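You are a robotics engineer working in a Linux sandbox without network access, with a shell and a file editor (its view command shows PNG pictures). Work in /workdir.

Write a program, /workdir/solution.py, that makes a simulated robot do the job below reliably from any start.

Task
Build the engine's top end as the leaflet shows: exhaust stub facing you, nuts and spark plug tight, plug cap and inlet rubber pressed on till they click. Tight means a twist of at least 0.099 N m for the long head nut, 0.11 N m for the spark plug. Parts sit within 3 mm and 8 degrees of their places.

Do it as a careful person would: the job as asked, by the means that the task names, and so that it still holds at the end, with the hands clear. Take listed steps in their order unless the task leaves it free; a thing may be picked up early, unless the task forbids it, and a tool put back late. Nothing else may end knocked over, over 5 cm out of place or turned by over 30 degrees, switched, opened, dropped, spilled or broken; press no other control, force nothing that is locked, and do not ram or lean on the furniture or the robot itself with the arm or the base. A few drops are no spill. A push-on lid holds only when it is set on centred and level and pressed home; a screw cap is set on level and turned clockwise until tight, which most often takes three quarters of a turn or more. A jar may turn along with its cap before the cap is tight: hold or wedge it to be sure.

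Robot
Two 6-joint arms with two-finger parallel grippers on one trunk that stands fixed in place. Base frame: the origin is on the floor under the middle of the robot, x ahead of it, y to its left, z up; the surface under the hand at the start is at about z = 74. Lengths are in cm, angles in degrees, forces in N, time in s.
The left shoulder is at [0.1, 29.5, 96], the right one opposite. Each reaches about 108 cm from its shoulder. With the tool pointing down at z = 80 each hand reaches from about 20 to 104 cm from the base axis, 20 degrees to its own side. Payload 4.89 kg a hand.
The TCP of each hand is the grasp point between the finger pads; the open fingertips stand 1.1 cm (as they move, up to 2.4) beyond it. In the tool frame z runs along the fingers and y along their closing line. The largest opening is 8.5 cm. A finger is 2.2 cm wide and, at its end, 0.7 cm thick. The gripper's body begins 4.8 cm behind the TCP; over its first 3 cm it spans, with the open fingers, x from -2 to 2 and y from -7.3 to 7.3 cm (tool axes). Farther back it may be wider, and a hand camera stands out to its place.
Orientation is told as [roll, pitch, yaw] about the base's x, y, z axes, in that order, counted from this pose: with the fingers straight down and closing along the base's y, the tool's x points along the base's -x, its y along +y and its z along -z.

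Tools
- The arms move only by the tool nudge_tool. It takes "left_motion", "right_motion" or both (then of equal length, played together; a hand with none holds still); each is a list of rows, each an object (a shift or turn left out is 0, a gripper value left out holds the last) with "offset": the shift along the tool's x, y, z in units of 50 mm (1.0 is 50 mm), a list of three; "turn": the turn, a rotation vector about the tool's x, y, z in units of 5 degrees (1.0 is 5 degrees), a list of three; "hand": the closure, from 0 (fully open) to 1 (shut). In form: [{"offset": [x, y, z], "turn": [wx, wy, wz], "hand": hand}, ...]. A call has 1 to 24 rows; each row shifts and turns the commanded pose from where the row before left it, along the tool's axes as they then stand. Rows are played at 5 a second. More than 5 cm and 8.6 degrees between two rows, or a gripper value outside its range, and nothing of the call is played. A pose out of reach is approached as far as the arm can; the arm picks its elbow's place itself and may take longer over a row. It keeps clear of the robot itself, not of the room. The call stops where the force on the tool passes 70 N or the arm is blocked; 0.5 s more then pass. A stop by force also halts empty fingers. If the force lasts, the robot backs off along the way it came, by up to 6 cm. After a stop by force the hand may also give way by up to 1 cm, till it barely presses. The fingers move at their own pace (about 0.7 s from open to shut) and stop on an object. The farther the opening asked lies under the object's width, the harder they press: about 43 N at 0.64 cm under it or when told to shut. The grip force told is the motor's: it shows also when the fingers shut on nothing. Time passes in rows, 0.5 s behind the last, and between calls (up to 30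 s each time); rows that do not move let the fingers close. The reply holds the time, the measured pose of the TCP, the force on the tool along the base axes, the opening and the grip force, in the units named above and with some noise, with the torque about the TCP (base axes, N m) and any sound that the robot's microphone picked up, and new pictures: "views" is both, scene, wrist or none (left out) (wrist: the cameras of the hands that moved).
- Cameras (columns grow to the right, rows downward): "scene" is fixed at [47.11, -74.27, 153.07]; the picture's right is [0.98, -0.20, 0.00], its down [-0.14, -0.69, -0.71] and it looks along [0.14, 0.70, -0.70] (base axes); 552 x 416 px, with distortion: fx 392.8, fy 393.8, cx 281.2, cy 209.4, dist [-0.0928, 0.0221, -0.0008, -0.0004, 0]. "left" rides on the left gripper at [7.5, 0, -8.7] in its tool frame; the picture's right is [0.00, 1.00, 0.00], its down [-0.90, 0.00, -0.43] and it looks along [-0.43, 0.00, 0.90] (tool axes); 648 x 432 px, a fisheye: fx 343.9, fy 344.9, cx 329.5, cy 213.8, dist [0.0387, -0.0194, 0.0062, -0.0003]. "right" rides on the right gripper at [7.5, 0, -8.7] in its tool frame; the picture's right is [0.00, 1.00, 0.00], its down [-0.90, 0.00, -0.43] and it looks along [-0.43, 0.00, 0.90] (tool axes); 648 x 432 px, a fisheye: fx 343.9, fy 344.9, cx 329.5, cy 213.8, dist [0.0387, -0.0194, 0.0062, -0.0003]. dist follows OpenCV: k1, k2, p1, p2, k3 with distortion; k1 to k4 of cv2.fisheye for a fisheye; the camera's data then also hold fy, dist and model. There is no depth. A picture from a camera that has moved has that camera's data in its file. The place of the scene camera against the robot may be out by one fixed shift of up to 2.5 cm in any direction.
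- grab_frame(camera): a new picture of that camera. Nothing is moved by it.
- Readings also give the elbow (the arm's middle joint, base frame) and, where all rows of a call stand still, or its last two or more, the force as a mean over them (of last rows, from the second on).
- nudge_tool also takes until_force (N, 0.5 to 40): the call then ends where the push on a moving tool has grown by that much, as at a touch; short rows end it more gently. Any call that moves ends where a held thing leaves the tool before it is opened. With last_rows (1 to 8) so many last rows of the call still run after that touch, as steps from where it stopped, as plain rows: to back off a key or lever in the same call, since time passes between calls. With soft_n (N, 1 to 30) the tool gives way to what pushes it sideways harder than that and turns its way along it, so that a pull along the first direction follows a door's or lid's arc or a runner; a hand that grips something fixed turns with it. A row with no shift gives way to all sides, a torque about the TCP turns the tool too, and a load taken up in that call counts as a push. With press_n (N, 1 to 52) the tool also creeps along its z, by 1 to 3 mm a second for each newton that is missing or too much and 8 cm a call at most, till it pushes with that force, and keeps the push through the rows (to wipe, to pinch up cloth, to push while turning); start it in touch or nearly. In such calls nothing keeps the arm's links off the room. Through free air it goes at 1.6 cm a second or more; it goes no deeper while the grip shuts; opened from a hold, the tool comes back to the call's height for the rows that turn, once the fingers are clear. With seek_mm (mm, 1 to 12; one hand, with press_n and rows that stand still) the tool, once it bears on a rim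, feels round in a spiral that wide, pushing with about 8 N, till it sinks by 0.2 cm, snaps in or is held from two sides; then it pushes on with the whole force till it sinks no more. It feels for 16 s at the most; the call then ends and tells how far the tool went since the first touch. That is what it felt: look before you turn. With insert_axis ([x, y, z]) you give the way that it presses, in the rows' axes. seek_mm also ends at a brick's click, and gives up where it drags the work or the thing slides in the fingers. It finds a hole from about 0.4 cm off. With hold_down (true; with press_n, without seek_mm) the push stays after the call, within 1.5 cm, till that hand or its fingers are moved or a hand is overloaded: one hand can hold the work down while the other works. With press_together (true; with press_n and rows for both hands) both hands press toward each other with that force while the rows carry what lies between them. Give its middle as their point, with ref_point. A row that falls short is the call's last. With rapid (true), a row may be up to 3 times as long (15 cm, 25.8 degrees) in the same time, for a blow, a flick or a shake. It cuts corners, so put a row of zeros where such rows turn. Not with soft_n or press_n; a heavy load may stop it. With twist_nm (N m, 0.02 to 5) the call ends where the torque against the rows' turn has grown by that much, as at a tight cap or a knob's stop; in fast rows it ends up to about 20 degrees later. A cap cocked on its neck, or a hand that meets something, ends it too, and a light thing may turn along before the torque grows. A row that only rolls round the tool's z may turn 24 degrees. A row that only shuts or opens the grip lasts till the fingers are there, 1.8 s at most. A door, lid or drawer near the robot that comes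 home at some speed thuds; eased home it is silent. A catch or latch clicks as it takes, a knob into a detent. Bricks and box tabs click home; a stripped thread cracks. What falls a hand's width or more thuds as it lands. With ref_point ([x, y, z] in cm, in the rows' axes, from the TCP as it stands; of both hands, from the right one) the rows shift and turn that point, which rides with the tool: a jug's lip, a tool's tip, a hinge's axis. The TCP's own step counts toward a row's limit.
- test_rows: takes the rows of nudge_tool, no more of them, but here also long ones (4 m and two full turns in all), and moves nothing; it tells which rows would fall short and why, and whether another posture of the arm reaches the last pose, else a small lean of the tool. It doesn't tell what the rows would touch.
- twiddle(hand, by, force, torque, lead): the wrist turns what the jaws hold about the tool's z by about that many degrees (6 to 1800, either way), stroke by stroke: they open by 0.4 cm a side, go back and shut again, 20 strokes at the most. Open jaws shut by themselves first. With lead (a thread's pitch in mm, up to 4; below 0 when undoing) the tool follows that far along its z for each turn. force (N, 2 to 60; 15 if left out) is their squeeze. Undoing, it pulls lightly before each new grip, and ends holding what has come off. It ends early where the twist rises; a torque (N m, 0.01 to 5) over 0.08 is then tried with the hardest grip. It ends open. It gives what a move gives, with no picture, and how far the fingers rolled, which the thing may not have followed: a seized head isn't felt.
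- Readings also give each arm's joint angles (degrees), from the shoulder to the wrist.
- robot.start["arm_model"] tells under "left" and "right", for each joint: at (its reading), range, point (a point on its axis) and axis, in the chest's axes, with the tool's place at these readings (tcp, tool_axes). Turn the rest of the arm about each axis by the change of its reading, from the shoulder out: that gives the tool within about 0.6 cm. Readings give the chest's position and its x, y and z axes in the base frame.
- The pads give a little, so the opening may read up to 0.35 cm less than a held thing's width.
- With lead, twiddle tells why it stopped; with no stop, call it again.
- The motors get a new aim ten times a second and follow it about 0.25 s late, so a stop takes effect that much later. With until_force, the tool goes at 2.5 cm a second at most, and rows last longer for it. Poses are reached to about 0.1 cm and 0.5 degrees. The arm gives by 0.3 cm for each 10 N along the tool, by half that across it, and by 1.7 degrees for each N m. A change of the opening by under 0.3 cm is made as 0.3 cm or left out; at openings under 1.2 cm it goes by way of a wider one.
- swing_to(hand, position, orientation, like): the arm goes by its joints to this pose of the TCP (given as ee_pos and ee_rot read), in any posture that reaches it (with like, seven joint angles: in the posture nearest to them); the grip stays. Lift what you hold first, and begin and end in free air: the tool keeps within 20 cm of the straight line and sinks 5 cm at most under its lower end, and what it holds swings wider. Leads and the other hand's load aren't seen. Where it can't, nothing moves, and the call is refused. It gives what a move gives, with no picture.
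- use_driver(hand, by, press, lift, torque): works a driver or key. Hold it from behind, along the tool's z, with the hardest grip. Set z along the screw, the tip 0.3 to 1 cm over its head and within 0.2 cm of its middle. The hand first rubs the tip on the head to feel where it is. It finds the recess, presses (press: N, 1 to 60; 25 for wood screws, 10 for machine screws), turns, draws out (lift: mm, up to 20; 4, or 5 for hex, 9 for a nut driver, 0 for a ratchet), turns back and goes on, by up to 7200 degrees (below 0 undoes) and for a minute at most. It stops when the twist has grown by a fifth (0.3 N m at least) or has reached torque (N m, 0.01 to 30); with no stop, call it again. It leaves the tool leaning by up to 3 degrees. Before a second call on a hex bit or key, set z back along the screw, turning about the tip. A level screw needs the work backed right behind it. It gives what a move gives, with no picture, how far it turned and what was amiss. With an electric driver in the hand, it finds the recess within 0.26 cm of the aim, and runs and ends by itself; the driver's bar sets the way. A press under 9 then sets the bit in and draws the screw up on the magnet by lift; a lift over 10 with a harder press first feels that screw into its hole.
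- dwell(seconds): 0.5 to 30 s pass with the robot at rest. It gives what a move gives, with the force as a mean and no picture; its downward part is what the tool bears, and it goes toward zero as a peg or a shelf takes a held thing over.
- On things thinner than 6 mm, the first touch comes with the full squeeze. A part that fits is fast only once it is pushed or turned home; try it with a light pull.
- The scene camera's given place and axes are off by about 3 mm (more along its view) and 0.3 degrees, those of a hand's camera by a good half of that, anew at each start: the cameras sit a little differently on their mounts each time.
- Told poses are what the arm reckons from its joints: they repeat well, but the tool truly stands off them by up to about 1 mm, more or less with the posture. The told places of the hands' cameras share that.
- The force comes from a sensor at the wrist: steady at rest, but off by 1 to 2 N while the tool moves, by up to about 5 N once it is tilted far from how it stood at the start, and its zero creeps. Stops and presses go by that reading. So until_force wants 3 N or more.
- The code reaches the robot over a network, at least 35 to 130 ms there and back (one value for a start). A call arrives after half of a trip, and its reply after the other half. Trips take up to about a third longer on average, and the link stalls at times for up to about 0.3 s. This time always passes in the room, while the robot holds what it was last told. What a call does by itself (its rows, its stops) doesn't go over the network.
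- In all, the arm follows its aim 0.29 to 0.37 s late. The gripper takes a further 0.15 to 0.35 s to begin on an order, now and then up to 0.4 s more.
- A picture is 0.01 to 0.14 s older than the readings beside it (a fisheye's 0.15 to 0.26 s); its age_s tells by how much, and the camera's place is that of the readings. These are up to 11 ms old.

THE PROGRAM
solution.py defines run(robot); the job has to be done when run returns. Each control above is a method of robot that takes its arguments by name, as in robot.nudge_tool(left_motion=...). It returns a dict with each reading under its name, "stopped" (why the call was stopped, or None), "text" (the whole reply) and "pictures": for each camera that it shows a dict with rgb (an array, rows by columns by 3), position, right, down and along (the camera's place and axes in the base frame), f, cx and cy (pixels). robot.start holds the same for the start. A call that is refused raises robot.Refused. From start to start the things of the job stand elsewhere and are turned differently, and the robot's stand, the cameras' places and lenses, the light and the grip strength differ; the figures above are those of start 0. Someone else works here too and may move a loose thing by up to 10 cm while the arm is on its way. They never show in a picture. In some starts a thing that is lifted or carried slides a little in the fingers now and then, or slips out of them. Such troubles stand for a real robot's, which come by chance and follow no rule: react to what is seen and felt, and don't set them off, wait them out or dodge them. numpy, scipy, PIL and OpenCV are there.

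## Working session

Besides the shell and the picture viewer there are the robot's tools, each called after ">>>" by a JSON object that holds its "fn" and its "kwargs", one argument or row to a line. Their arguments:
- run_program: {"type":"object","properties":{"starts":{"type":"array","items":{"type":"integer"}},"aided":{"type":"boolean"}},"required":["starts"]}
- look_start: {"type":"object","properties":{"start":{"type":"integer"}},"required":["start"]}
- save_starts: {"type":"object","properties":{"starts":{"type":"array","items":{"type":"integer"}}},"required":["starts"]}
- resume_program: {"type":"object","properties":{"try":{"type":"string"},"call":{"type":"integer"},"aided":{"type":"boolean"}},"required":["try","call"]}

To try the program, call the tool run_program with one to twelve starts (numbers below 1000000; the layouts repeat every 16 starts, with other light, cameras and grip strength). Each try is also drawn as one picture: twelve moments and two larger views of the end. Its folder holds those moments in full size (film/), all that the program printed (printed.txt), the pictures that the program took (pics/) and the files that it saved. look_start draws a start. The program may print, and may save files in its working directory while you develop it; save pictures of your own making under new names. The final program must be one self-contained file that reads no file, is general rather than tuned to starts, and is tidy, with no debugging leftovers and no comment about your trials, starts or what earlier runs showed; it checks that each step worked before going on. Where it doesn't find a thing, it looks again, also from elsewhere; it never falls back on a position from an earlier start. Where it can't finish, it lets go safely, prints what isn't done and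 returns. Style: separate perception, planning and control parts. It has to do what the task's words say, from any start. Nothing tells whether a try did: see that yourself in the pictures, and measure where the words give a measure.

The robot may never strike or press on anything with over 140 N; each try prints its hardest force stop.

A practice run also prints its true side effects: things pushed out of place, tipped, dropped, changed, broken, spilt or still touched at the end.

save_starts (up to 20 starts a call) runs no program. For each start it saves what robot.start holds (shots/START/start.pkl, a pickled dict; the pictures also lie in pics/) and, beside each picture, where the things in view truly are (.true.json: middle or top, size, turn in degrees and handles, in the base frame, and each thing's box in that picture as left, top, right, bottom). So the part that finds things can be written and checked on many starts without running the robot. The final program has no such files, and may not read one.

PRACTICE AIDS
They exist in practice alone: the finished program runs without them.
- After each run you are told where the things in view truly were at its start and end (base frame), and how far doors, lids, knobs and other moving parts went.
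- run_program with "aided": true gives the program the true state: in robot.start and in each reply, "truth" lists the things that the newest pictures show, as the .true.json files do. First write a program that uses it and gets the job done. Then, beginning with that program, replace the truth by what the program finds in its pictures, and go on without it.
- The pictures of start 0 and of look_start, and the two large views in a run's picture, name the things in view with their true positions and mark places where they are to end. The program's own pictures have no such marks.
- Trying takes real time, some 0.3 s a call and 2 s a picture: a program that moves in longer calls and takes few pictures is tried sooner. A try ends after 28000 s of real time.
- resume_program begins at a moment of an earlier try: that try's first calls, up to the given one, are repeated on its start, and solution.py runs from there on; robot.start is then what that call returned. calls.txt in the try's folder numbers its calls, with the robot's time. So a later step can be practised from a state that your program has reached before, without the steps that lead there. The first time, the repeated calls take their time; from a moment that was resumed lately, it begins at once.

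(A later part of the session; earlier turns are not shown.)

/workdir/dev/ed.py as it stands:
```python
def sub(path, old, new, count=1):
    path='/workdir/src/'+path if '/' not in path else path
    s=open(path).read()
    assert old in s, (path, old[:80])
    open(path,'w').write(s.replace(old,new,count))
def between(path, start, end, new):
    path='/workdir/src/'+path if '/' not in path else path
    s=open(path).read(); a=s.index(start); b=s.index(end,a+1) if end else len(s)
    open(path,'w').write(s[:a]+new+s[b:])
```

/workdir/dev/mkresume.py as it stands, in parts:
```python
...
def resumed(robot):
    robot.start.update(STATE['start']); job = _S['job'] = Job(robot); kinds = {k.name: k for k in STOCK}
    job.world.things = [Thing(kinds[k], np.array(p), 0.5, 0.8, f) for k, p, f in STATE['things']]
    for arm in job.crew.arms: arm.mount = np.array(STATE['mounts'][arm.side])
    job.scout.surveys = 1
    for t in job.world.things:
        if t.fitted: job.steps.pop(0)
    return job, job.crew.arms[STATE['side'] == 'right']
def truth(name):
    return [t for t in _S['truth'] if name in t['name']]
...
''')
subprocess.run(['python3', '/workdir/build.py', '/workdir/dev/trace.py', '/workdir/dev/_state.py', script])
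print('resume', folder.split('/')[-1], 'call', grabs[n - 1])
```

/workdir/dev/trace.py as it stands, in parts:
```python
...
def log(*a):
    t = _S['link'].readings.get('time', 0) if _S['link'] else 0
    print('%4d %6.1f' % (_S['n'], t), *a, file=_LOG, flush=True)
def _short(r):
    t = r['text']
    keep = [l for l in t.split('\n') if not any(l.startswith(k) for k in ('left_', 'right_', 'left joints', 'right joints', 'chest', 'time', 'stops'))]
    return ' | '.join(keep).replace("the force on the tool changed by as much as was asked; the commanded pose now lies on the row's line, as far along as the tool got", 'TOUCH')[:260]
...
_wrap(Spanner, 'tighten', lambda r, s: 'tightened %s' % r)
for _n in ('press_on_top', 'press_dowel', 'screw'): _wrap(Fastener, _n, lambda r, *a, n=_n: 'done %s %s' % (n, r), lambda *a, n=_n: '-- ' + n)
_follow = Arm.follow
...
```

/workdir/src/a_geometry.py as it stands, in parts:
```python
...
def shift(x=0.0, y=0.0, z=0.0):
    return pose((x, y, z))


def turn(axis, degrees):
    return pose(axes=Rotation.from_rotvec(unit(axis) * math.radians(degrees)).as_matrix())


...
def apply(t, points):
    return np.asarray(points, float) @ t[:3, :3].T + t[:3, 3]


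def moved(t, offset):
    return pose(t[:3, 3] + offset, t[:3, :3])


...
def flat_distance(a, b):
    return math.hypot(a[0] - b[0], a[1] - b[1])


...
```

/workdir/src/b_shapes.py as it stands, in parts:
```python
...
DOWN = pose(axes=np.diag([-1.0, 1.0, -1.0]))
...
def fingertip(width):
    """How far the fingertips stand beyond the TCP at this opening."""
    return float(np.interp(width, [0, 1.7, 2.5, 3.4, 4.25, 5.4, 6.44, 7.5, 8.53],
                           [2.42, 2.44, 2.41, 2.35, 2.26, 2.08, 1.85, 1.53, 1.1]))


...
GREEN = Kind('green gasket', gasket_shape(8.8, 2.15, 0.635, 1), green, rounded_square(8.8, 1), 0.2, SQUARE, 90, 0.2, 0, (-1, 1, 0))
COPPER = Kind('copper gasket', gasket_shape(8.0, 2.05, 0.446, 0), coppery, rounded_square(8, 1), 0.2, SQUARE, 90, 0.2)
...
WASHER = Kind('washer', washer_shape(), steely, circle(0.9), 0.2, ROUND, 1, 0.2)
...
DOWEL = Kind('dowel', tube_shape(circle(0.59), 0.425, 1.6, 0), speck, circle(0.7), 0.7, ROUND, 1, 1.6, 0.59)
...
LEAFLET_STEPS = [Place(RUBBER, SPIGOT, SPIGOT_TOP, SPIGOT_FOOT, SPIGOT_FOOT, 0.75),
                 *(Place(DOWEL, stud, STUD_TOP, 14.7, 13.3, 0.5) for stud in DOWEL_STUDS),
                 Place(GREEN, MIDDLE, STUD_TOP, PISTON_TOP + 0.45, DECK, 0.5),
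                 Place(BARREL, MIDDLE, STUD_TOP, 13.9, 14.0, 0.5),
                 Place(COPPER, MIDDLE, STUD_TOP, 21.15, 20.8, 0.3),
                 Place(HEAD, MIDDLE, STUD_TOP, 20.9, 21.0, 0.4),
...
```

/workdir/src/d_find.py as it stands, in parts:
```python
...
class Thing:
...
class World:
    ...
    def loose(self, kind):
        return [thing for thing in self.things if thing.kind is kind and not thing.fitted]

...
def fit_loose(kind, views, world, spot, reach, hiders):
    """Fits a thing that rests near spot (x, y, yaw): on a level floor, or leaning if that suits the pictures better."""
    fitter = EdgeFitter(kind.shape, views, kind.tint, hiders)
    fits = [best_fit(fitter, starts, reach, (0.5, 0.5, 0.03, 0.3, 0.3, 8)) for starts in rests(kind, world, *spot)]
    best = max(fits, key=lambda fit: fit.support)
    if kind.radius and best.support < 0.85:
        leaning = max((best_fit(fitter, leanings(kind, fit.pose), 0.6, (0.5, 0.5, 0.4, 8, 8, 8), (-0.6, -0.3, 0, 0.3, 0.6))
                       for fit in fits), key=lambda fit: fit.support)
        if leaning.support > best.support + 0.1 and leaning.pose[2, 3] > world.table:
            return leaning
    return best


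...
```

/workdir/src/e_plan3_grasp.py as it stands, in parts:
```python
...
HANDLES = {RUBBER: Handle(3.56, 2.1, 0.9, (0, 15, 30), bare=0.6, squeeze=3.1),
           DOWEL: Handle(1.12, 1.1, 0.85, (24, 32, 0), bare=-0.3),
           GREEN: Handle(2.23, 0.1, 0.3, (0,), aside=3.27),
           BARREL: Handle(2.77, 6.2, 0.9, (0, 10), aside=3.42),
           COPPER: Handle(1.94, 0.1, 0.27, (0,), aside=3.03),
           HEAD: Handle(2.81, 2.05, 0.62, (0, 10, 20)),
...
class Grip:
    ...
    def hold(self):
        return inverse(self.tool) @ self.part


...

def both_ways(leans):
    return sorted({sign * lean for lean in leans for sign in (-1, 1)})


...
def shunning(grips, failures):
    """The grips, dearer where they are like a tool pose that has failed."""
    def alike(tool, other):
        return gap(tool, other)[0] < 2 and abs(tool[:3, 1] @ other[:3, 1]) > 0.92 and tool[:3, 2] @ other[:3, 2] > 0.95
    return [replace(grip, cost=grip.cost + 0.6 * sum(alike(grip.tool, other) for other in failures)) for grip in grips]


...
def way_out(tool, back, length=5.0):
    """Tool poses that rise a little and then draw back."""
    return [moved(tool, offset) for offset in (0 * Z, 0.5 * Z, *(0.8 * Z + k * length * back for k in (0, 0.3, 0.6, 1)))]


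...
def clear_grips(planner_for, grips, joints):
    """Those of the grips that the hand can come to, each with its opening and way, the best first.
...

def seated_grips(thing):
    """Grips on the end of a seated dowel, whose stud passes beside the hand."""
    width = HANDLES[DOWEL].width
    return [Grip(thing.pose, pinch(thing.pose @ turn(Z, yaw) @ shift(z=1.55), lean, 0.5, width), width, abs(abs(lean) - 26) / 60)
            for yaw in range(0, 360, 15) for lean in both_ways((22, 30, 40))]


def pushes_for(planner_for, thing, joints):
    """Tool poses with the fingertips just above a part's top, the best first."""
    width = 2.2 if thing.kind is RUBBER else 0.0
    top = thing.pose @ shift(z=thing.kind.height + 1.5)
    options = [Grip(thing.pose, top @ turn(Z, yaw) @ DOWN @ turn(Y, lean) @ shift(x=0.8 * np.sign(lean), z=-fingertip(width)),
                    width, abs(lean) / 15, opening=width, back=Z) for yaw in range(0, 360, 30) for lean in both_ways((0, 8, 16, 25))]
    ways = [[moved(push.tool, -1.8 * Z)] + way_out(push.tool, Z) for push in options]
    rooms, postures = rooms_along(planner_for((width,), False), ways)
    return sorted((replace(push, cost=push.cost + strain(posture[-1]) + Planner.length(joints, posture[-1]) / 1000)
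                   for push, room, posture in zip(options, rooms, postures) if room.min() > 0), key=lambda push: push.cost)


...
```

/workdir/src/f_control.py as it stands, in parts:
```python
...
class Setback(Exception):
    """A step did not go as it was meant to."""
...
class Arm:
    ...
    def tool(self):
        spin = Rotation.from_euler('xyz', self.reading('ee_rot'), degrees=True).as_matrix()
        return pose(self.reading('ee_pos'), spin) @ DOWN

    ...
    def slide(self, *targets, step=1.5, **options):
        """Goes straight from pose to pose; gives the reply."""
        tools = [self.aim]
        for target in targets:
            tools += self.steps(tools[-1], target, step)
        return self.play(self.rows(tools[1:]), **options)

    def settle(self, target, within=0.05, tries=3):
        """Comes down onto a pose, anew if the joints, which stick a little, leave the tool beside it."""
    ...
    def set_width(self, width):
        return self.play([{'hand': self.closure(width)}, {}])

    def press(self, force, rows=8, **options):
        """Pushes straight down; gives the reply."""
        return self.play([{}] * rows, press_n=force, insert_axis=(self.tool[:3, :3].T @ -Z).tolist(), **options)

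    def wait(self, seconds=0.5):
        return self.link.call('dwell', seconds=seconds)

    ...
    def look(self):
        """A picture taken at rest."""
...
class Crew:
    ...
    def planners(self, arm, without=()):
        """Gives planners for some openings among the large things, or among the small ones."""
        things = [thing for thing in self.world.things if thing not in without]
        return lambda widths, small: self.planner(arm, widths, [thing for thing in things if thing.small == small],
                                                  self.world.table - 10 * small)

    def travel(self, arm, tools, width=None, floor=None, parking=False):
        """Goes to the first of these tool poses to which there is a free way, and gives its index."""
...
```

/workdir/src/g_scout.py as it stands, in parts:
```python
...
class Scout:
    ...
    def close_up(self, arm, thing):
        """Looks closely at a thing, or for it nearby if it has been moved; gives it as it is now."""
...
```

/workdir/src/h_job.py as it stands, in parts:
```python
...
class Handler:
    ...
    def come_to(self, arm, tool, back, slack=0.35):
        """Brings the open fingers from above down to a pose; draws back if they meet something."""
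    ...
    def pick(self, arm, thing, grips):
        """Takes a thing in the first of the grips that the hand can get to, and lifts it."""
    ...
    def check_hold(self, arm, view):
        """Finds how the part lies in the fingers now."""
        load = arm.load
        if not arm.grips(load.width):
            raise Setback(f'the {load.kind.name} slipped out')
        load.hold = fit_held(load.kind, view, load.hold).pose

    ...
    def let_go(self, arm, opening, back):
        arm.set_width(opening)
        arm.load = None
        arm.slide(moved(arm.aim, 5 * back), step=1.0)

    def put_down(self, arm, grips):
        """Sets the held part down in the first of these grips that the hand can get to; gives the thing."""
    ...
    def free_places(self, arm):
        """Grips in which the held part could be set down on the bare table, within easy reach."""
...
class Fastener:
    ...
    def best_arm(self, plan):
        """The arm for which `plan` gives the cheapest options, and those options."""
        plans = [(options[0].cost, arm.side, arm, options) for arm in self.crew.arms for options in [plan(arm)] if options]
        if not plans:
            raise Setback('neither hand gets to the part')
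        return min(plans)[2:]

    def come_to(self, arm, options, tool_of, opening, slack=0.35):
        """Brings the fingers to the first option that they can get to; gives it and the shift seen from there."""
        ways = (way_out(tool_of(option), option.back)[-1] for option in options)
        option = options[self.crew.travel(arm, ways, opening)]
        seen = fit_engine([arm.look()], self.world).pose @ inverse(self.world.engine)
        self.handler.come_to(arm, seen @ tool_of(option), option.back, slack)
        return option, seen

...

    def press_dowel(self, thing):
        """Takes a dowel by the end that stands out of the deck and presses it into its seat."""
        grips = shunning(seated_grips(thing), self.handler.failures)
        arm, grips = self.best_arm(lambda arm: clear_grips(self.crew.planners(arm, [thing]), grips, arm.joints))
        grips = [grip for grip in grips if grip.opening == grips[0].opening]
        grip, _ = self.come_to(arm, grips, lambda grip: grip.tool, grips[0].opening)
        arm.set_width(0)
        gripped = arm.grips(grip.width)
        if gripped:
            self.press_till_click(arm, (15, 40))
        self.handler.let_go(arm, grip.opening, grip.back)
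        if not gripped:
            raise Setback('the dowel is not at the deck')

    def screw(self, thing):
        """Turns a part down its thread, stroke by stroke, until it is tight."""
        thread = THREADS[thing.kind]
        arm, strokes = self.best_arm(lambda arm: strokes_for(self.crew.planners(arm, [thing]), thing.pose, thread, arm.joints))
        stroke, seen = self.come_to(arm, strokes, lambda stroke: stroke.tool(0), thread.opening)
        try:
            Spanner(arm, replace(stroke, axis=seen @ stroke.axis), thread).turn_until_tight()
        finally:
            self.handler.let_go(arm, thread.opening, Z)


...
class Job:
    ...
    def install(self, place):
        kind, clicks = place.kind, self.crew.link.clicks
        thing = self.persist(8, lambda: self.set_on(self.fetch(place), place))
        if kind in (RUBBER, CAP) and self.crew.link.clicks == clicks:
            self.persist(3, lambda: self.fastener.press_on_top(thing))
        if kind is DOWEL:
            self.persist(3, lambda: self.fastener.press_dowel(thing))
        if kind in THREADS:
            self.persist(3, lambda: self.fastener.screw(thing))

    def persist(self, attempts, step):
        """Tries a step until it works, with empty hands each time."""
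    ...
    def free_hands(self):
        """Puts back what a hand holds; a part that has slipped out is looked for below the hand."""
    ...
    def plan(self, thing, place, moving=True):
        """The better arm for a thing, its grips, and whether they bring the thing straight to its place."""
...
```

>>> {"fn": "resume_program", "kwargs": {
  "try": "021_start36",
  "call": 116,
  "aided": true
}}

```text
start 36: the program ran to its end; ended at 329 s after 52 calls; force stops 0; side effects: none; picture: runs/023_start36/film.png
truly, at the start (base frame, cm): green base gasket middle [80.5, 23.6, 75.8], turned -86.0 degrees; copper head gasket middle [79.5, 37.6, 75.8], turned -86.0 degrees; cylinder barrel middle [63.0, 20.4, 77.4], turned -127.0 degrees; cylinder head middle [64.0, 36.4, 75.3], turned -131.0 degrees; dowel sleeve middle [62.6, -6.5, 74.8], turned 108.0 degrees; dowel sleeve middle [66.9, 3.9, 74.8], turned 123.0 degrees; head washer middle [66.0, -22.0, 75.8], turned -90.0 degrees; head washer middle [66.0, -27.5, 75.8], turned -90.0 degrees; head washer middle [66.0, -33.0, 75.8], turned -90.0 degrees; head washer middle [66.0, -38.5, 75.8], turned -90.0 degrees; long head nut middle [68.8, -41.2, 75.5], turned 179.0 degrees; long head nut middle [66.1, -9.2, 74.6], turned 149.0 degrees; long head nut middle [66.3, -15.2, 74.6], turned -147.0 degrees; long head nut middle [58.6, -13.9, 74.6], turned -70.0 degrees; spark plug middle [74.3, -47.5, 75.0], turned 78.0 degrees; red plug cap middle [82.8, -43.9, 75.5], turned -108.0 degrees
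truly, at the end (base frame, cm): green base gasket middle [80.5, 23.6, 75.8], turned -86.0 degrees; copper head gasket middle [79.5, 37.6, 75.8], turned -86.0 degrees; cylinder barrel middle [63.0, 20.4, 77.4], turned -127.0 degrees; cylinder head middle [64.0, 36.4, 75.3], turned -131.0 degrees; dowel sleeve middle [62.6, -6.5, 74.8], turned 108.0 degrees; dowel sleeve middle [71.6, 5.9, 88.6], turned 84.0 degrees; head washer middle [66.0, -22.0, 75.8], turned -90.0 degrees; head washer middle [66.0, -27.5, 75.8], turned -90.0 degrees; head washer middle [66.0, -33.0, 75.8], turned -90.0 degrees; head washer middle [66.0, -38.5, 75.8], turned -90.0 degrees; long head nut middle [68.8, -41.2, 75.5], turned 179.0 degrees; long head nut middle [66.1, -9.2, 74.6], turned 149.0 degrees; long head nut middle [66.3, -15.2, 74.6], turned -147.0 degrees; long head nut middle [58.6, -13.9, 74.6], turned -70.0 degrees; spark plug middle [74.3, -47.5, 75.0], turned 78.0 degrees; red plug cap middle [82.8, -43.9, 75.5], turned -108.0 degrees
start [69.74  6.9  93.91] w 2.52 g 0.1 F [ 1.1  0.4 -0.2] [([71.6, 5.9, 88.6], 2, [87.8, 89.4])]
lean 21.999999999999996 stud [71.57  5.92 87.3 ]
down [71.56  5.95 89.81] w 2.21 g 0.1 F [0.7 0.7 0.5] [([71.6, 5.9, 88.6], 2, [87.8, 89.4])]
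narrow [71.56  5.95 89.8 ] w 0.83 g 0.0 F [1.1 0.7 0.6] [([71.6, 5.9, 88.6], 2, [87.8, 89.4])]
stopped in row 9 (right hand): TOUCH
touch [71.55  5.98 89.35] w 0.83 g 0.5 F [0.2 0.3 0.4] [([71.6, 5.9, 88.6], 2, [87.8, 89.4])]
p8 [71.54  5.98 89.29] w 0.91 g 1.0 F [-0.8 -0.8  7.7] [([71.6, 5.9, 88.6], 3, [87.7, 89.4])]
p15 [71.54  6.01 89.26] w 0.91 g 2.1 F [-3.1 -0.7 14.9] [([71.6, 5.9, 88.6], 4, [87.7, 89.4])]
p25 [71.54  6.01 89.24] w 0.91 g 3.3 F [-4.8 -2.2 26.1] [([71.6, 5.9, 88.6], 4, [87.7, 89.4])]
p35 [71.52  6.01 89.22] w 0.91 g 3.5 F [-6.1 -3.3 34.8] [([71.6, 5.9, 88.6], 4, [87.7, 89.4])]
lift [71.47  6.01 89.24] w 0.91 g 2.1 F [-3.   0.   8.2] [([71.6, 5.9, 88.6], 4, [87.7, 89.4])]
stopped in row 4 (right hand): TOUCH
touch [71.53  5.99 89.31] w 0.88 g 0.6 F [-1.2  0.5  2.3] [([71.6, 5.9, 88.6], 4, [87.7, 89.4])]
the right tool went since the first touch: [0.01, 0.01, -0.02]
seek [71.56  6.   89.28] w 0.88 g 2.7 F [-4.6 -1.5  8.6] [([71.6, 5.9, 88.6], 4, [87.7, 89.4])]
lift [71.65  5.94 90.27] w 0.88 g 1.6 F [-2.  -1.6 -2.1] [([71.6, 5.9, 88.6], 4, [87.7, 89.4])]
stopped in row 5 (right hand): TOUCH
touch [71.65  5.94 90.23] w 0.88 g 1.3 F [-1.5 -2.1  0.3] [([71.6, 5.9, 88.6], 4, [87.7, 89.4])]
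open [71.63  5.94 91.12] w 2.37 g 0.1 F [ 0.6 -0.1  0.1] [([71.6, 5.9, 88.6], 4, [87.7, 89.4])]
up [70.64  7.11 94.97] w 2.37 g 0.1 F [0.9 0.3 0.3] [([71.6, 5.9, 88.6], 4, [87.7, 89.4])]
```

```bash
cd /workdir && python3 - <<'E'
import re,glob
for f in sorted(glob.glob('runs/021_*/log.txt')):
    L=open(f).read().split('====')
    for seg in L:
        if not seg.startswith(' dowel'): continue
        on=re.findall(r'ON v(\d+) dowel s([\d.]+) n\d+ off\[(.*?)\] lean([\d.]+)',seg)
        low=re.findall(r'lowered \[(.*?)\]',seg)
        p=seg.split('-- press_dowel')[-1]
        zs=re.findall(r'\. [lr] \d+ (\{.*?\}|) ?\[(.*?)\] w ([\d.]+) g ([\d.]+) F \[(.*?)\]',p)
        out=[]
        for o,xyz,w,g,F in zs[2:]:
            if 'until' in o: z0=float(xyz.split()[2]); continue
            out.append('%s%.2f w%s F%s'%('P' if 'press' in o else '',float(xyz.split()[2])-z0,w,','.join('%.0f'%float(x) for x in F.split())))
        print(f.split('/')[1][4:],on[-1][1:],'|',' | '.join(out), 'heard' in p)
E
```

```text
Traceback (most recent call last):
  File "<stdin>", line 13, in <module>
NameError: name 'z0' is not defined. Did you mean: 'zs'?
```

```bash
cd /workdir && python3 - <<'E'
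import re,glob
for f in sorted(glob.glob('runs/021_*/log.txt')):
    L=open(f).read().split('====')
    for seg in L:
        if not seg.startswith(' dowel'): continue
        on=re.findall(r'ON v(\d+) dowel s([\d.]+) n\d+ off\[(.*?)\] lean([\d.]+)',seg)
        p=seg.split('-- press_dowel')[-1]
        zs=re.findall(r'\. [lr] \d+ (\{.*?\}|) ?\[(.*?)\] w ([\d.]+) g ([\d.]+) F \[(.*?)\]',p)
        out=[]; z0=None
        for o,xyz,w,g,F in zs:
            if 'until' in o: z0=float(xyz.split()[2]); continue
            if z0 is None: continue
            out.append('%s%.2f w%s F%s'%('P' if 'press' in o else '',float(xyz.split()[2])-z0,w,','.join('%.0f'%float(x) for x in F.split())))
        print(f.split('/')[1][9:],on[-1][0],on[-1][2].split()[2],'|',' | '.join(out[:3]), 'heard' in p)
E
```

```text
32 23 0.52 | 0.01 w1.1 F-0,0,-0 | P-0.53 w1.1 F-2,-2,14 | P-0.55 w1.1 F-6,-6,40 False
32 30 0.52 | -0.02 w1.22 F1,1,1 | P-0.14 w1.22 F-3,-0,15 | P-0.54 w1.22 F-7,-1,40 False
34 23 0.01 | 0.01 w1.16 F-1,1,-0 | P-0.19 w1.12 F-2,-2,14 | P-0.52 w1.12 F-3,-3,40 False
34 78 0.19 | -0.02 w1.12 F1,-1,0 | P-0.23 w1.12 F-3,-1,15 | P-0.53 w1.12 F-8,-3,40 False
35 23 4.2 | 0.00 w1.2 F-1,1,0 | P-0.20 w1.2 F-1,0,14 | P-0.60 w1.2 F-5,-3,40 False
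35 30 1.5 | 0.01 w1.12 F1,1,-0 | P-0.17 w1.12 F-2,0,15 | P-0.59 w1.12 F-8,-1,40 False
36 26 0.62 | 0.00 w1.12 F1,0,1 | P-0.01 w1.12 F-1,-2,15 | P-0.57 w1.12 F-4,-4,40 False
36 33 2.99 | -0.01 w1.12 F0,-1,0 | P-0.50 w1.12 F-3,-1,15 | P-0.58 w1.12 F-8,-2,39 False
38 30 0.76 | -0.01 w1.15 F-1,-1,-0 | P-0.24 w1.12 F-4,-3,15 | P-0.63 w1.12 F-6,-8,40 False
38 37 0.5 | 0.02 w1.15 F-0,0,0 | P-0.18 w1.15 F-2,-3,15 | P-0.56 w1.15 F-4,-3,40 False
39 22 4.44 | 0.00 w1.15 F0,0,0 | P-0.28 w1.12 F-1,-2,15 | P-0.57 w1.12 F-6,-6,39 False
39 29 0.62 | 0.01 w1.21 F0,-0,-1 | P-0.43 w1.12 F-2,-1,12 | P-0.57 w1.12 F-8,-2,40 False
40 28 0.48 | 0.00 w1.2 F-0,-0,-0 | P-0.02 w1.2 F-1,-2,15 | P-0.54 w1.2 F-6,-7,40 False
40 35 0.75 | 0.00 w1.17 F-0,1,-1 | P-0.28 w1.11 F-3,-0,14 | P-0.52 w1.11 F-9,-2,40 False
41 22 0.77 | 0.01 w1.17 F-1,-1,2 | P-0.22 w1.13 F-2,-4,15 | P-0.55 w1.13 F-4,-5,40 False
41 29 0.51 | 0.01 w1.13 F-1,1,0 | P-0.27 w1.13 F-2,1,14 | P-0.55 w1.13 F-8,-0,40 False
42 22 4.47 | 0.00 w1.21 F-1,-2,0 | P-0.19 w1.21 F-1,-4,14 | P-0.57 w1.17 F-7,-9,40 False
42 29 1.01 | 0.00 w1.13 F1,1,-0 | P-0.19 w1.13 F-2,0,14 | P-0.57 w1.13 F-8,-1,40 False
44 23 4.44 | -0.01 w1.13 F1,-0,0 | P-0.49 w1.13 F-2,-3,16 | P-0.60 w1.13 F-5,-6,40 False
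44 30 0.23 | 0.01 w1.13 F1,-0,-0 | P-0.04 w1.13 F-2,-1,14 | P-0.58 w1.13 F-8,-2,40 False
45 24 0.76 | 0.00 w1.12 F-1,0,1 | P-0.35 w1.12 F-2,-2,13 | P-0.59 w1.12 F-6,-5,40 False
45 31 0.26 | 0.01 w1.2 F0,1,1 | P-0.22 w1.15 F-2,0,14 | P-0.69 w1.15 F-2,1,41 False
47 23 2.24 | 0.00 w1.12 F0,-2,-2 | P-0.29 w1.12 F-2,-5,14 | P-0.65 w1.12 F-6,-9,41 False
47 34 0.42 | 0.01 w1.2 F-1,1,1 | P-0.15 w1.2 F-3,1,15 | P-0.61 w1.12 F-7,3,41 False
```

```bash
cd /workdir && cat > /tmp/e3.py <<'E'
exec(open('/workdir/dev/ed.py').read())
between('h_job.py','    def press_dowel','    def screw','''    def seat_dowel(self, thing):
        """Works a dowel into the mouth of its seat, presses on its rim astride the stud and feels whether it is home."""
        grips = shunning(seated_grips(thing), self.handler.failures)
        arm, grips = self.best_arm(lambda arm: clear_grips(self.crew.planners(arm, [thing]), grips, arm.joints))
        grips = [grip for grip in grips if grip.opening == grips[0].opening]
        grip, seen = self.come_to(arm, grips, lambda grip: grip.tool, grips[0].opening)
        home = moved(seen @ grip.tool, DOWEL_OVERLAP * Z)
        arm.set_width(0)
        if arm.grips(grip.width):
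            arm.press(14, 4, seek_mm=2)
            arm.ease()
        arm.set_width(grip.opening)
        arm.settle(moved(home, 0.9 * Z))
        arm.set_width(ASTRIDE_STUD)
        arm.slide(home, step=0.1, until_force=4)
        for force in (20, 40):
            arm.press(force)
        arm.ease()
        proud = arm.tool[2, 3] - home[2, 3]
        self.handler.let_go(arm, grip.opening, grip.back)
        if proud > 0.12:
            self.handler.failures.append(grip.tool)
            raise Setback('the dowel stands proud of its seat')

''')
sub('h_job.py','self.persist(3, lambda: self.fastener.press_dowel(thing))','self.persist(5, lambda: self.fastener.seat_dowel(thing))')
sub('f_control.py','''    def wait(self''','''    def ease(self):
        """Takes the push off a tool that bears on something."""
        for _ in range(4):
            if self.force[2] > 4:
                self.slide(moved(self.aim, 0.035 * self.force[2] * Z))
        self.aim = self.tool

    def wait(self''')
between('e_plan3_grasp.py','def seated_grips','def pushes_for','''DOWEL_OVERLAP, ASTRIDE_STUD = 0.5, 0.88


def seated_grips(thing):
    """Grips on the end of a seated dowel, whose stud passes beside the hand."""
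    width, top = HANDLES[DOWEL].width, thing.pose @ shift(z=DOWEL.height - DOWEL_OVERLAP)
    return [Grip(thing.pose, fingertips_on(top @ turn(Z, yaw), lean, width), width, abs(abs(lean) - 24) / 60)
            for yaw in range(0, 360, 15) for lean in both_ways((22, 30, 40))]


''')
sub('e_plan3_grasp.py','''def both_ways''','''def fingertips_on(frame, lean, width):
    """The tool closing along the frame's y, with the lowest part of its rounded fingertips at the origin."""
    return frame @ DOWN @ turn(Y, lean) @ shift(x=0.8 * np.sign(lean), z=-fingertip(width))


def both_ways''')
sub('e_plan3_grasp.py','''top @ turn(Z, yaw) @ DOWN @ turn(Y, lean) @ shift(x=0.8 * np.sign(lean), z=-fingertip(width)),
                    width, abs(lean) / 15, opening=width, back=Z) for yaw in range(0, 360, 30) for lean in both_ways((0, 8, 16, 25))]''','''fingertips_on(top @ turn(Z, yaw), lean, width), width, abs(lean) / 15, opening=width, back=Z)
               for yaw in range(0, 360, 30) for lean in both_ways((0, 8, 16, 25))]''')
sub('/workdir/dev/trace.py',"'press_dowel'","'seat_dowel'")
E
python3 /tmp/e3.py
cat > dev/x9.py <<'E'
def run(robot):
    job, arm = resumed(robot)
    w = job.world; thing = [t for t in w.things if t.fitted and t.kind is DOWEL][-1]
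    def tell(tag, arm):
        v = arm.look()
        tip = apply(arm.tool, (0.8 * -np.sign(arm.tool[2, 0]), 0, fingertip(arm.width)))
        print(tag, tip, 'w', arm.width, 'F', arm.force, [(t.get('centre'), t.get('tilt')) for t in truth('dowel') if flat_distance(t['centre'], thing.middle) < 1])
    for name in ('press', 'ease', 'set_width'):
        def wrap_(name):
            f = getattr(Arm, name)
            def g(self, *a, **k):
                r = f(self, *a, **k); tell('%s%s %s' % (name, a, _short(r)[:150] if r else ''), self); return r
            setattr(Arm, name, g)
        wrap_(name)
    job.persist(3, lambda: job.fastener.seat_dowel(thing))
    tell('end', arm)
E
python3 dev/mkresume.py 021_start36 27 dev/x9.py
```

```text
resume 021_start36 call 116
```

>>> {"fn": "resume_program", "kwargs": {
  "try": "021_start36",
  "call": 116,
  "aided": true
}}

```text
start 36: the program ran to its end; ended at 327 s after 45 calls; force stops 0; side effects: none; picture: runs/024_start36/film.png
truly, at the start (base frame, cm): green base gasket middle [80.5, 23.6, 75.8], turned -86.0 degrees; copper head gasket middle [79.5, 37.6, 75.8], turned -86.0 degrees; cylinder barrel middle [63.0, 20.4, 77.4], turned -127.0 degrees; cylinder head middle [64.0, 36.4, 75.3], turned -131.0 degrees; dowel sleeve middle [62.6, -6.5, 74.8], turned 108.0 degrees; dowel sleeve middle [66.9, 3.9, 74.8], turned 123.0 degrees; head washer middle [66.0, -22.0, 75.8], turned -90.0 degrees; head washer middle [66.0, -27.5, 75.8], turned -90.0 degrees; head washer middle [66.0, -33.0, 75.8], turned -90.0 degrees; head washer middle [66.0, -38.5, 75.8], turned -90.0 degrees; long head nut middle [68.8, -41.2, 75.5], turned 179.0 degrees; long head nut middle [66.1, -9.2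, 74.6], turned 149.0 degrees; long head nut middle [66.3, -15.2, 74.6], turned -147.0 degrees; long head nut middle [58.6, -13.9, 74.6], turned -70.0 degrees; spark plug middle [74.3, -47.5, 75.0], turned 78.0 degrees; red plug cap middle [82.8, -43.9, 75.5], turned -108.0 degrees
truly, at the end (base frame, cm): green base gasket middle [80.5, 23.6, 75.8], turned -86.0 degrees; copper head gasket middle [79.5, 37.6, 75.8], turned -86.0 degrees; cylinder barrel middle [63.0, 20.4, 77.4], turned -127.0 degrees; cylinder head middle [64.0, 36.4, 75.3], turned -131.0 degrees; dowel sleeve middle [62.6, -6.5, 74.8], turned 108.0 degrees; dowel sleeve middle [71.6, 5.9, 88.1], turned 83.0 degrees; head washer middle [66.0, -22.0, 75.8], turned -90.0 degrees; head washer middle [66.0, -27.5, 75.8], turned -90.0 degrees; head washer middle [66.0, -33.0, 75.8], turned -90.0 degrees; head washer middle [66.0, -38.5, 75.8], turned -90.0 degrees; long head nut middle [68.8, -41.2, 75.5], turned 179.0 degrees; long head nut middle [66.1, -9.2, 74.6], turned 149.0 degrees; long head nut middle [66.3, -15.2, 74.6], turned -147.0 degrees; long head nut middle [58.6, -13.9, 74.6], turned -70.0 degrees; spark plug middle [74.3, -47.5, 75.0], turned 78.0 degrees; red plug cap middle [82.8, -43.9, 75.5], turned -108.0 degrees
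set_width(0,)  [71.64  5.87 88.4 ] w 1.12 F [1.3 0.5 1. ] [([71.6, 5.9, 88.6], 2)]
press(14, 4) the right tool went since the first touch: [-0.02, -0.01, -0.35] [71.62  5.88 88.05] w 1.12 F [-1.9 -5.1  8.9] [([71.6, 5.9, 88.2], 0)]
ease()  [71.63  5.88 88.04] w 1.12 F [-1.3 -2.6  2.9] [([71.6, 5.9, 88.2], 0)]
set_width(2.52,)  [71.61  5.89 88.08] w 2.52 F [1.1 0.6 0.6] [([71.6, 5.9, 88.2], 0)]
set_width(0.88,)  [71.59  5.87 89.74] w 0.83 F [0.8 1.  0.7] [([71.6, 5.9, 88.2], 0)]
press(20,)  [71.62  5.92 87.92] w 1.12 F [-0.6 -1.9 18. ] [([71.6, 5.9, 88.1], 0)]
press(40,)  [71.62  5.91 87.9 ] w 1.12 F [-3.2 -5.1 39.3] [([71.6, 5.9, 88.1], 0)]
ease()  [71.62  5.92 87.91] w 1.12 F [1.4 0.  3.4] [([71.6, 5.9, 88.1], 1)]
set_width(2.52,)  [71.57  5.93 87.91] w 2.55 F [ 0.3 -0.1  2.7] [([71.6, 5.9, 88.1], 1)]
end [71.62  5.83 92.83] w 2.55 F [1.1 1.  0.6] [([71.6, 5.9, 88.1], 1)]
```

```bash
cd /workdir && cut -c1-200 runs/024_start36/log.txt | tail -22
```

```text
   0    0.0 -- seat_dowel
   1  265.9    . r 6  [71.21  6.08 96.66] w 2.52 g 0.1 F [1.3 0.8 0.4] Tz -0.07 
   3  266.9 engine v1 s0.65 n692 d[-0.01  0.04 -0.  ] y-0.14
   8  274.4    . r 7 {'until_force': 5} [71.18  6.13 90.91] w 2.52 g 0.0 F [1.2 0.6 0.8] Tz -0.04 
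   9  276.1    . r 2  [71.18  6.13 90.91] w 1.12 g 42.9 F [1.2 0.6 0.7] Tz -0.04 
  12  294.5    . r 4 {'press_n': 14, 'seek_mm': 2} [71.16  6.13 90.56] w 1.12 g 43.0 F [-2.  -4.8  8.8] Tz -0.05 the right tool went since the first touch: [-0.02, -0.01, -0.35]
  18  299.6    . r 2  [71.15  6.14 90.56] w 2.52 g 0.0 F [1.2 0.6 0.4] Tz -0.06 
  25  306.8    . r 2  [71.13  6.13 92.25] w 0.83 g 0.1 F [0.6 0.7 0.7] Tz -0.03 
  28  310.7    . r 10 {'until_force': 4} [71.14  6.15 91.61] w 0.88 g 1.3 F [1.1 0.4 1.5] Tz -0.03 stopped in row 10 (right hand): TOUCH
  29  313.1    . r 8 {'press_n': 20} [71.14  6.19 90.42] w 1.12 g 18.3 F [-0.8 -2.  18.1] Tz -0.06 
  32  316.5    . r 8 {'press_n': 40} [71.12  6.19 90.4 ] w 1.12 g 18.4 F [-3.4 -5.1 39.5] Tz -0.06 
  40  323.1    . r 2  [71.13  6.19 90.39] w 2.55 g 0.2 F [ 0.4 -0.1  3.1] Tz -0.04 
  43  325.9 done seat_dowel None
```

```bash
cd /workdir && cat > /tmp/e4.py <<'E'
exec(open('/workdir/dev/ed.py').read())
sub('h_job.py','''        arm.settle(moved(home, 0.9 * Z))
        arm.set_width(ASTRIDE_STUD)
        arm.slide(home, step=0.1, until_force=4)
        for force in (20, 40):
            arm.press(force)
        arm.ease()
        proud = arm.tool[2, 3] - home[2, 3]
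''','''        arm.settle(moved(home, 0.8 * Z))
        arm.set_width(ASTRIDE_STUD)
        for force in (20, 35, 50):
            arm.press(force)
        proud = arm.tool[2, 3] - home[2, 3]
        arm.ease()
''')
sub('e_plan3_grasp.py','0.5, 0.88','0.5, 0.5')
E
python3 /tmp/e4.py; python3 dev/mkresume.py 021_start36 27 dev/x9.py
```

```text
resume 021_start36 call 116
```

>>> {"fn": "resume_program", "kwargs": {
  "try": "021_start36",
  "call": 116,
  "aided": true
}}

```text
start 36: the program ran to its end; ended at 311 s after 40 calls; force stops 0; side effects: none; picture: runs/025_start36/film.png
truly, at the start (base frame, cm): green base gasket middle [80.5, 23.6, 75.8], turned -86.0 degrees; copper head gasket middle [79.5, 37.6, 75.8], turned -86.0 degrees; cylinder barrel middle [63.0, 20.4, 77.4], turned -127.0 degrees; cylinder head middle [64.0, 36.4, 75.3], turned -131.0 degrees; dowel sleeve middle [62.6, -6.5, 74.8], turned 108.0 degrees; dowel sleeve middle [66.9, 3.9, 74.8], turned 123.0 degrees; head washer middle [66.0, -22.0, 75.8], turned -90.0 degrees; head washer middle [66.0, -27.5, 75.8], turned -90.0 degrees; head washer middle [66.0, -33.0, 75.8], turned -90.0 degrees; head washer middle [66.0, -38.5, 75.8], turned -90.0 degrees; long head nut middle [68.8, -41.2, 75.5], turned 179.0 degrees; long head nut middle [66.1, -9.2, 74.6], turned 149.0 degrees; long head nut middle [66.3, -15.2, 74.6], turned -147.0 degrees; long head nut middle [58.6, -13.9, 74.6], turned -70.0 degrees; spark plug middle [74.3, -47.5, 75.0], turned 78.0 degrees; red plug cap middle [82.8, -43.9, 75.5], turned -108.0 degrees
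truly, at the end (base frame, cm): green base gasket middle [80.5, 23.6, 75.8], turned -86.0 degrees; copper head gasket middle [79.5, 37.6, 75.8], turned -86.0 degrees; cylinder barrel middle [63.0, 20.4, 77.4], turned -127.0 degrees; cylinder head middle [64.0, 36.4, 75.3], turned -131.0 degrees; dowel sleeve middle [62.6, -6.5, 74.8], turned 108.0 degrees; dowel sleeve middle [71.6, 5.9, 88.1], turned 81.0 degrees; head washer middle [66.0, -22.0, 75.8], turned -90.0 degrees; head washer middle [66.0, -27.5, 75.8], turned -90.0 degrees; head washer middle [66.0, -33.0, 75.8], turned -90.0 degrees; head washer middle [66.0, -38.5, 75.8], turned -90.0 degrees; long head nut middle [68.8, -41.2, 75.5], turned 179.0 degrees; long head nut middle [66.1, -9.2, 74.6], turned 149.0 degrees; long head nut middle [66.3, -15.2, 74.6], turned -147.0 degrees; long head nut middle [58.6, -13.9, 74.6], turned -70.0 degrees; spark plug middle [74.3, -47.5, 75.0], turned 78.0 degrees; red plug cap middle [82.8, -43.9, 75.5], turned -108.0 degrees
set_width(0,)  [71.66  5.9  88.4 ] w 1.12 F [1.1 0.3 0.7] [([71.6, 5.9, 88.6], 2)]
press(14, 4) the right tool went since the first touch: [-0.05, -0.03, -0.11] | stopped in row 4 (right hand): it sank and bears again, or is held from two sides;  [71.62  5.86 88.32] w 1.12 F [0.9 0.7 0.6] [([71.6, 5.9, 88.5], 2)]
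ease()  [71.62  5.86 88.32] w 1.12 F [0.4 0.7 0.4] [([71.6, 5.9, 88.5], 2)]
set_width(2.52,)  [71.62  5.84 88.44] w 2.52 F [1.2 0.4 0.2] [([71.6, 5.9, 88.5], 2)]
set_width(0.5,)  [71.62  5.87 89.78] w 0.75 F [0.9 0.5 0.4] [([71.6, 5.9, 88.5], 2)]
press(20,)  [71.63  5.88 89.77] w 0.75 F [-0.8 -1.8 19.4] [([71.6, 5.9, 88.5], 2)]
press(35,)  [71.52  5.93 88.86] w 0.81 F [-4.6 -2.2 24.2] [([71.6, 5.9, 88.1], 0)]
press(50,)  [71.47  5.96 88.81] w 0.81 F [-9.7 -5.1 51.7] [([71.6, 5.9, 88.1], 0)]
ease()  [71.44  5.97 88.83] w 0.81 F [-3.3  1.6  2.2] [([71.6, 5.9, 88.1], 0)]
set_width(2.52,)  [71.43  5.99 88.85] w 2.52 F [1.4 0.1 0.5] [([71.6, 5.9, 88.1], 0)]
end [71.64  5.84 93.66] w 2.55 F [1.3 0.7 0.4] [([71.6, 5.9, 88.1], 0)]
```

```bash
cd /workdir && cat > /tmp/e5.py <<'E'
exec(open('/workdir/dev/ed.py').read())
sub('h_job.py','''        proud = arm.tool[2, 3] - home[2, 3]
''','''        seated = arm.tool[2, 3] < home[2, 3] + 0.15 and arm.width < grip.width - 0.1
''')
sub('h_job.py','if proud > 0.12:','if not seated:')
sub('h_job.py','''        arm.set_width(ASTRIDE_STUD)
        for force in (20, 35, 50):''','''        arm.set_width(ASTRIDE_STUD)
        for force in (30, 40, 52):''')
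E
python3 /tmp/e5.py
cat > dev/x10.py <<'E'
def run(robot):
    job, arm = resumed(robot)
    w = job.world; H = job.handler
    arm.slide(moved(arm.aim, 3 * Z))
    for kind, name in ((COPPER, 'copper'), (WASHER, 'washer'), (GREEN, 'green')):
      try:
        place = [p for p in LEAFLET_STEPS if p.kind is kind][0]
        thing = w.loose(kind)[0]
        thing = job.scout.close_up(job.plan(thing, place)[0], thing)
        arm, grips, direct = job.plan(thing, place)
        H.pick(arm, thing, grips)
        opts = H.free_places(arm); g = opts[job.crew.travel(arm, (way_out(g.tool, Z)[-1] for g in opts))]
        arm.slide(moved(g.tool, 0.3 * Z)); H.let_go(arm, g.opening, Z)
        thing = Thing(kind, moved(g.part, (74 - g.part[2, 3]) * Z)); w.things.append(thing)
        for k in range(2):
            thing = job.scout.close_up(arm, thing)
            print(name, 'seen', thing.middle, thing.support, [t['centre'] for t in truth(name) if flat_distance(t['centre'], thing.middle) < 3])
            arm, grips, direct = job.plan(thing, place)
            print('  grips', len(grips), direct)
            try:
                H.pick(arm, thing, grips)
                print('  picked w', arm.width, arm.load.hold[:3, 3], [(t['centre'], t.get('tilt')) for t in truth(name) if flat_distance(t['centre'], thing.middle) < 3])
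                job.crew.travel(arm, [moved(arm.tool, 12 * Z) @ turn(Z, 40)]); H.check_hold(arm, arm.look())
                print('  carried', arm.load.hold[:3, 3], [(t['centre'], t.get('tilt')) for t in truth(name) if t['centre'][2] > 80])
                thing = H.put_down(arm, [arm.load.grip])
            except Setback as e:
                print('  ', e); job.free_hands(); thing = min(w.loose(kind), key=lambda t: flat_distance(t.middle, thing.middle))
      except Exception: print(traceback.format_exc()[-400:]); job.free_hands()
E
python3 dev/mkresume.py 021_start36 27 dev/x10.py
```

```text
resume 021_start36 call 116
```

>>> {"fn": "resume_program", "kwargs": {
  "try": "021_start36",
  "call": 116,
  "aided": true
}}

```text
start 36: the program ran to its end; ended at 503 s after 123 calls; force stops 1, the hardest at 70 N; side effects: base gasket on the floor; head washer on the floor; picture: runs/026_start36/film.png
truly, at the start (base frame, cm): green base gasket middle [80.5, 23.6, 75.8], turned -86.0 degrees; copper head gasket middle [79.5, 37.6, 75.8], turned -86.0 degrees; cylinder barrel middle [63.0, 20.4, 77.4], turned -127.0 degrees; cylinder head middle [64.0, 36.4, 75.3], turned -131.0 degrees; dowel sleeve middle [62.6, -6.5, 74.8], turned 108.0 degrees; dowel sleeve middle [66.9, 3.9, 74.8], turned 123.0 degrees; head washer middle [66.0, -22.0, 75.8], turned -90.0 degrees; head washer middle [66.0, -27.5, 75.8], turned -90.0 degrees; head washer middle [66.0, -33.0, 75.8], turned -90.0 degrees; head washer middle [66.0, -38.5, 75.8], turned -90.0 degrees; long head nut middle [68.8, -41.2, 75.5], turned 179.0 degrees; long head nut middle [66.1, -9.2, 74.6], turned 149.0 degrees; long head nut middle [66.3, -15.2, 74.6], turned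 -147.0 degrees; long head nut middle [58.6, -13.9, 74.6], turned -70.0 degrees; spark plug middle [74.3, -47.5, 75.0], turned 78.0 degrees; red plug cap middle [82.8, -43.9, 75.5], turned -108.0 degrees
truly, at the end (base frame, cm): green base gasket middle [39.8, -13.2, 0.1], turned -80.0 degrees; copper head gasket middle [69.8, 59.3, 74.1], turned -86.0 degrees; cylinder barrel middle [63.0, 20.4, 77.4], turned -127.0 degrees; cylinder head middle [64.0, 36.4, 75.3], turned -131.0 degrees; dowel sleeve middle [62.6, -6.5, 74.8], turned 108.0 degrees; dowel sleeve middle [71.6, 5.9, 88.6], turned 83.0 degrees; head washer middle [66.0, -27.5, 75.8], turned -90.0 degrees; head washer middle [66.0, -33.0, 75.8], turned -90.0 degrees; head washer middle [66.0, -38.5, 75.8], turned -90.0 degrees; long head nut middle [68.8, -41.2, 75.5], turned -40.0 degrees; long head nut middle [66.1, -9.2, 74.6], turned 149.0 degrees; long head nut middle [66.3, -15.2, 74.6], turned -147.0 degrees; long head nut middle [58.6, -13.9, 74.6], turned -70.0 degrees; spark plug middle [74.3, -47.5, 75.0], turned 78.0 degrees; red plug cap middle [83.0, -44.0, 75.5], turned -77.0 degrees; inlet rubber middle [74.5, -6.8, 87.5], turned -147.0 degrees
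copper seen [70.51 59.54 74.13] 0.9404186795491143 [[70.5, 59.5, 74.1]]
  grips 16 True
   the fingers missed the copper gasket
copper seen [69.2  59.24 74.12] 0.71658615136876 [[69.2, 59.3, 74.1]]
  grips 16 True
   the fingers missed the copper gasket
Traceback (most recent call last):
  File "solution.py", line 2295, in run
    thing = job.scout.close_up(arm, thing)
  File "solution.py", line 1823, in close_up
    raise Setback(f'the {thing.kind.name} is not where it seemed to be')
<run_path>.Setback: the washer is not where it seemed to be

Traceback (most recent call last):
  File "solution.py", line 2295, in run
    thing = job.scout.close_up(arm, thing)
  File "solution.py", line 1823, in close_up
    raise Setback(f'the {thing.kind.name} is not where it seemed to be')
<run_path>.Setback: the green gasket is not where it seemed to be
```

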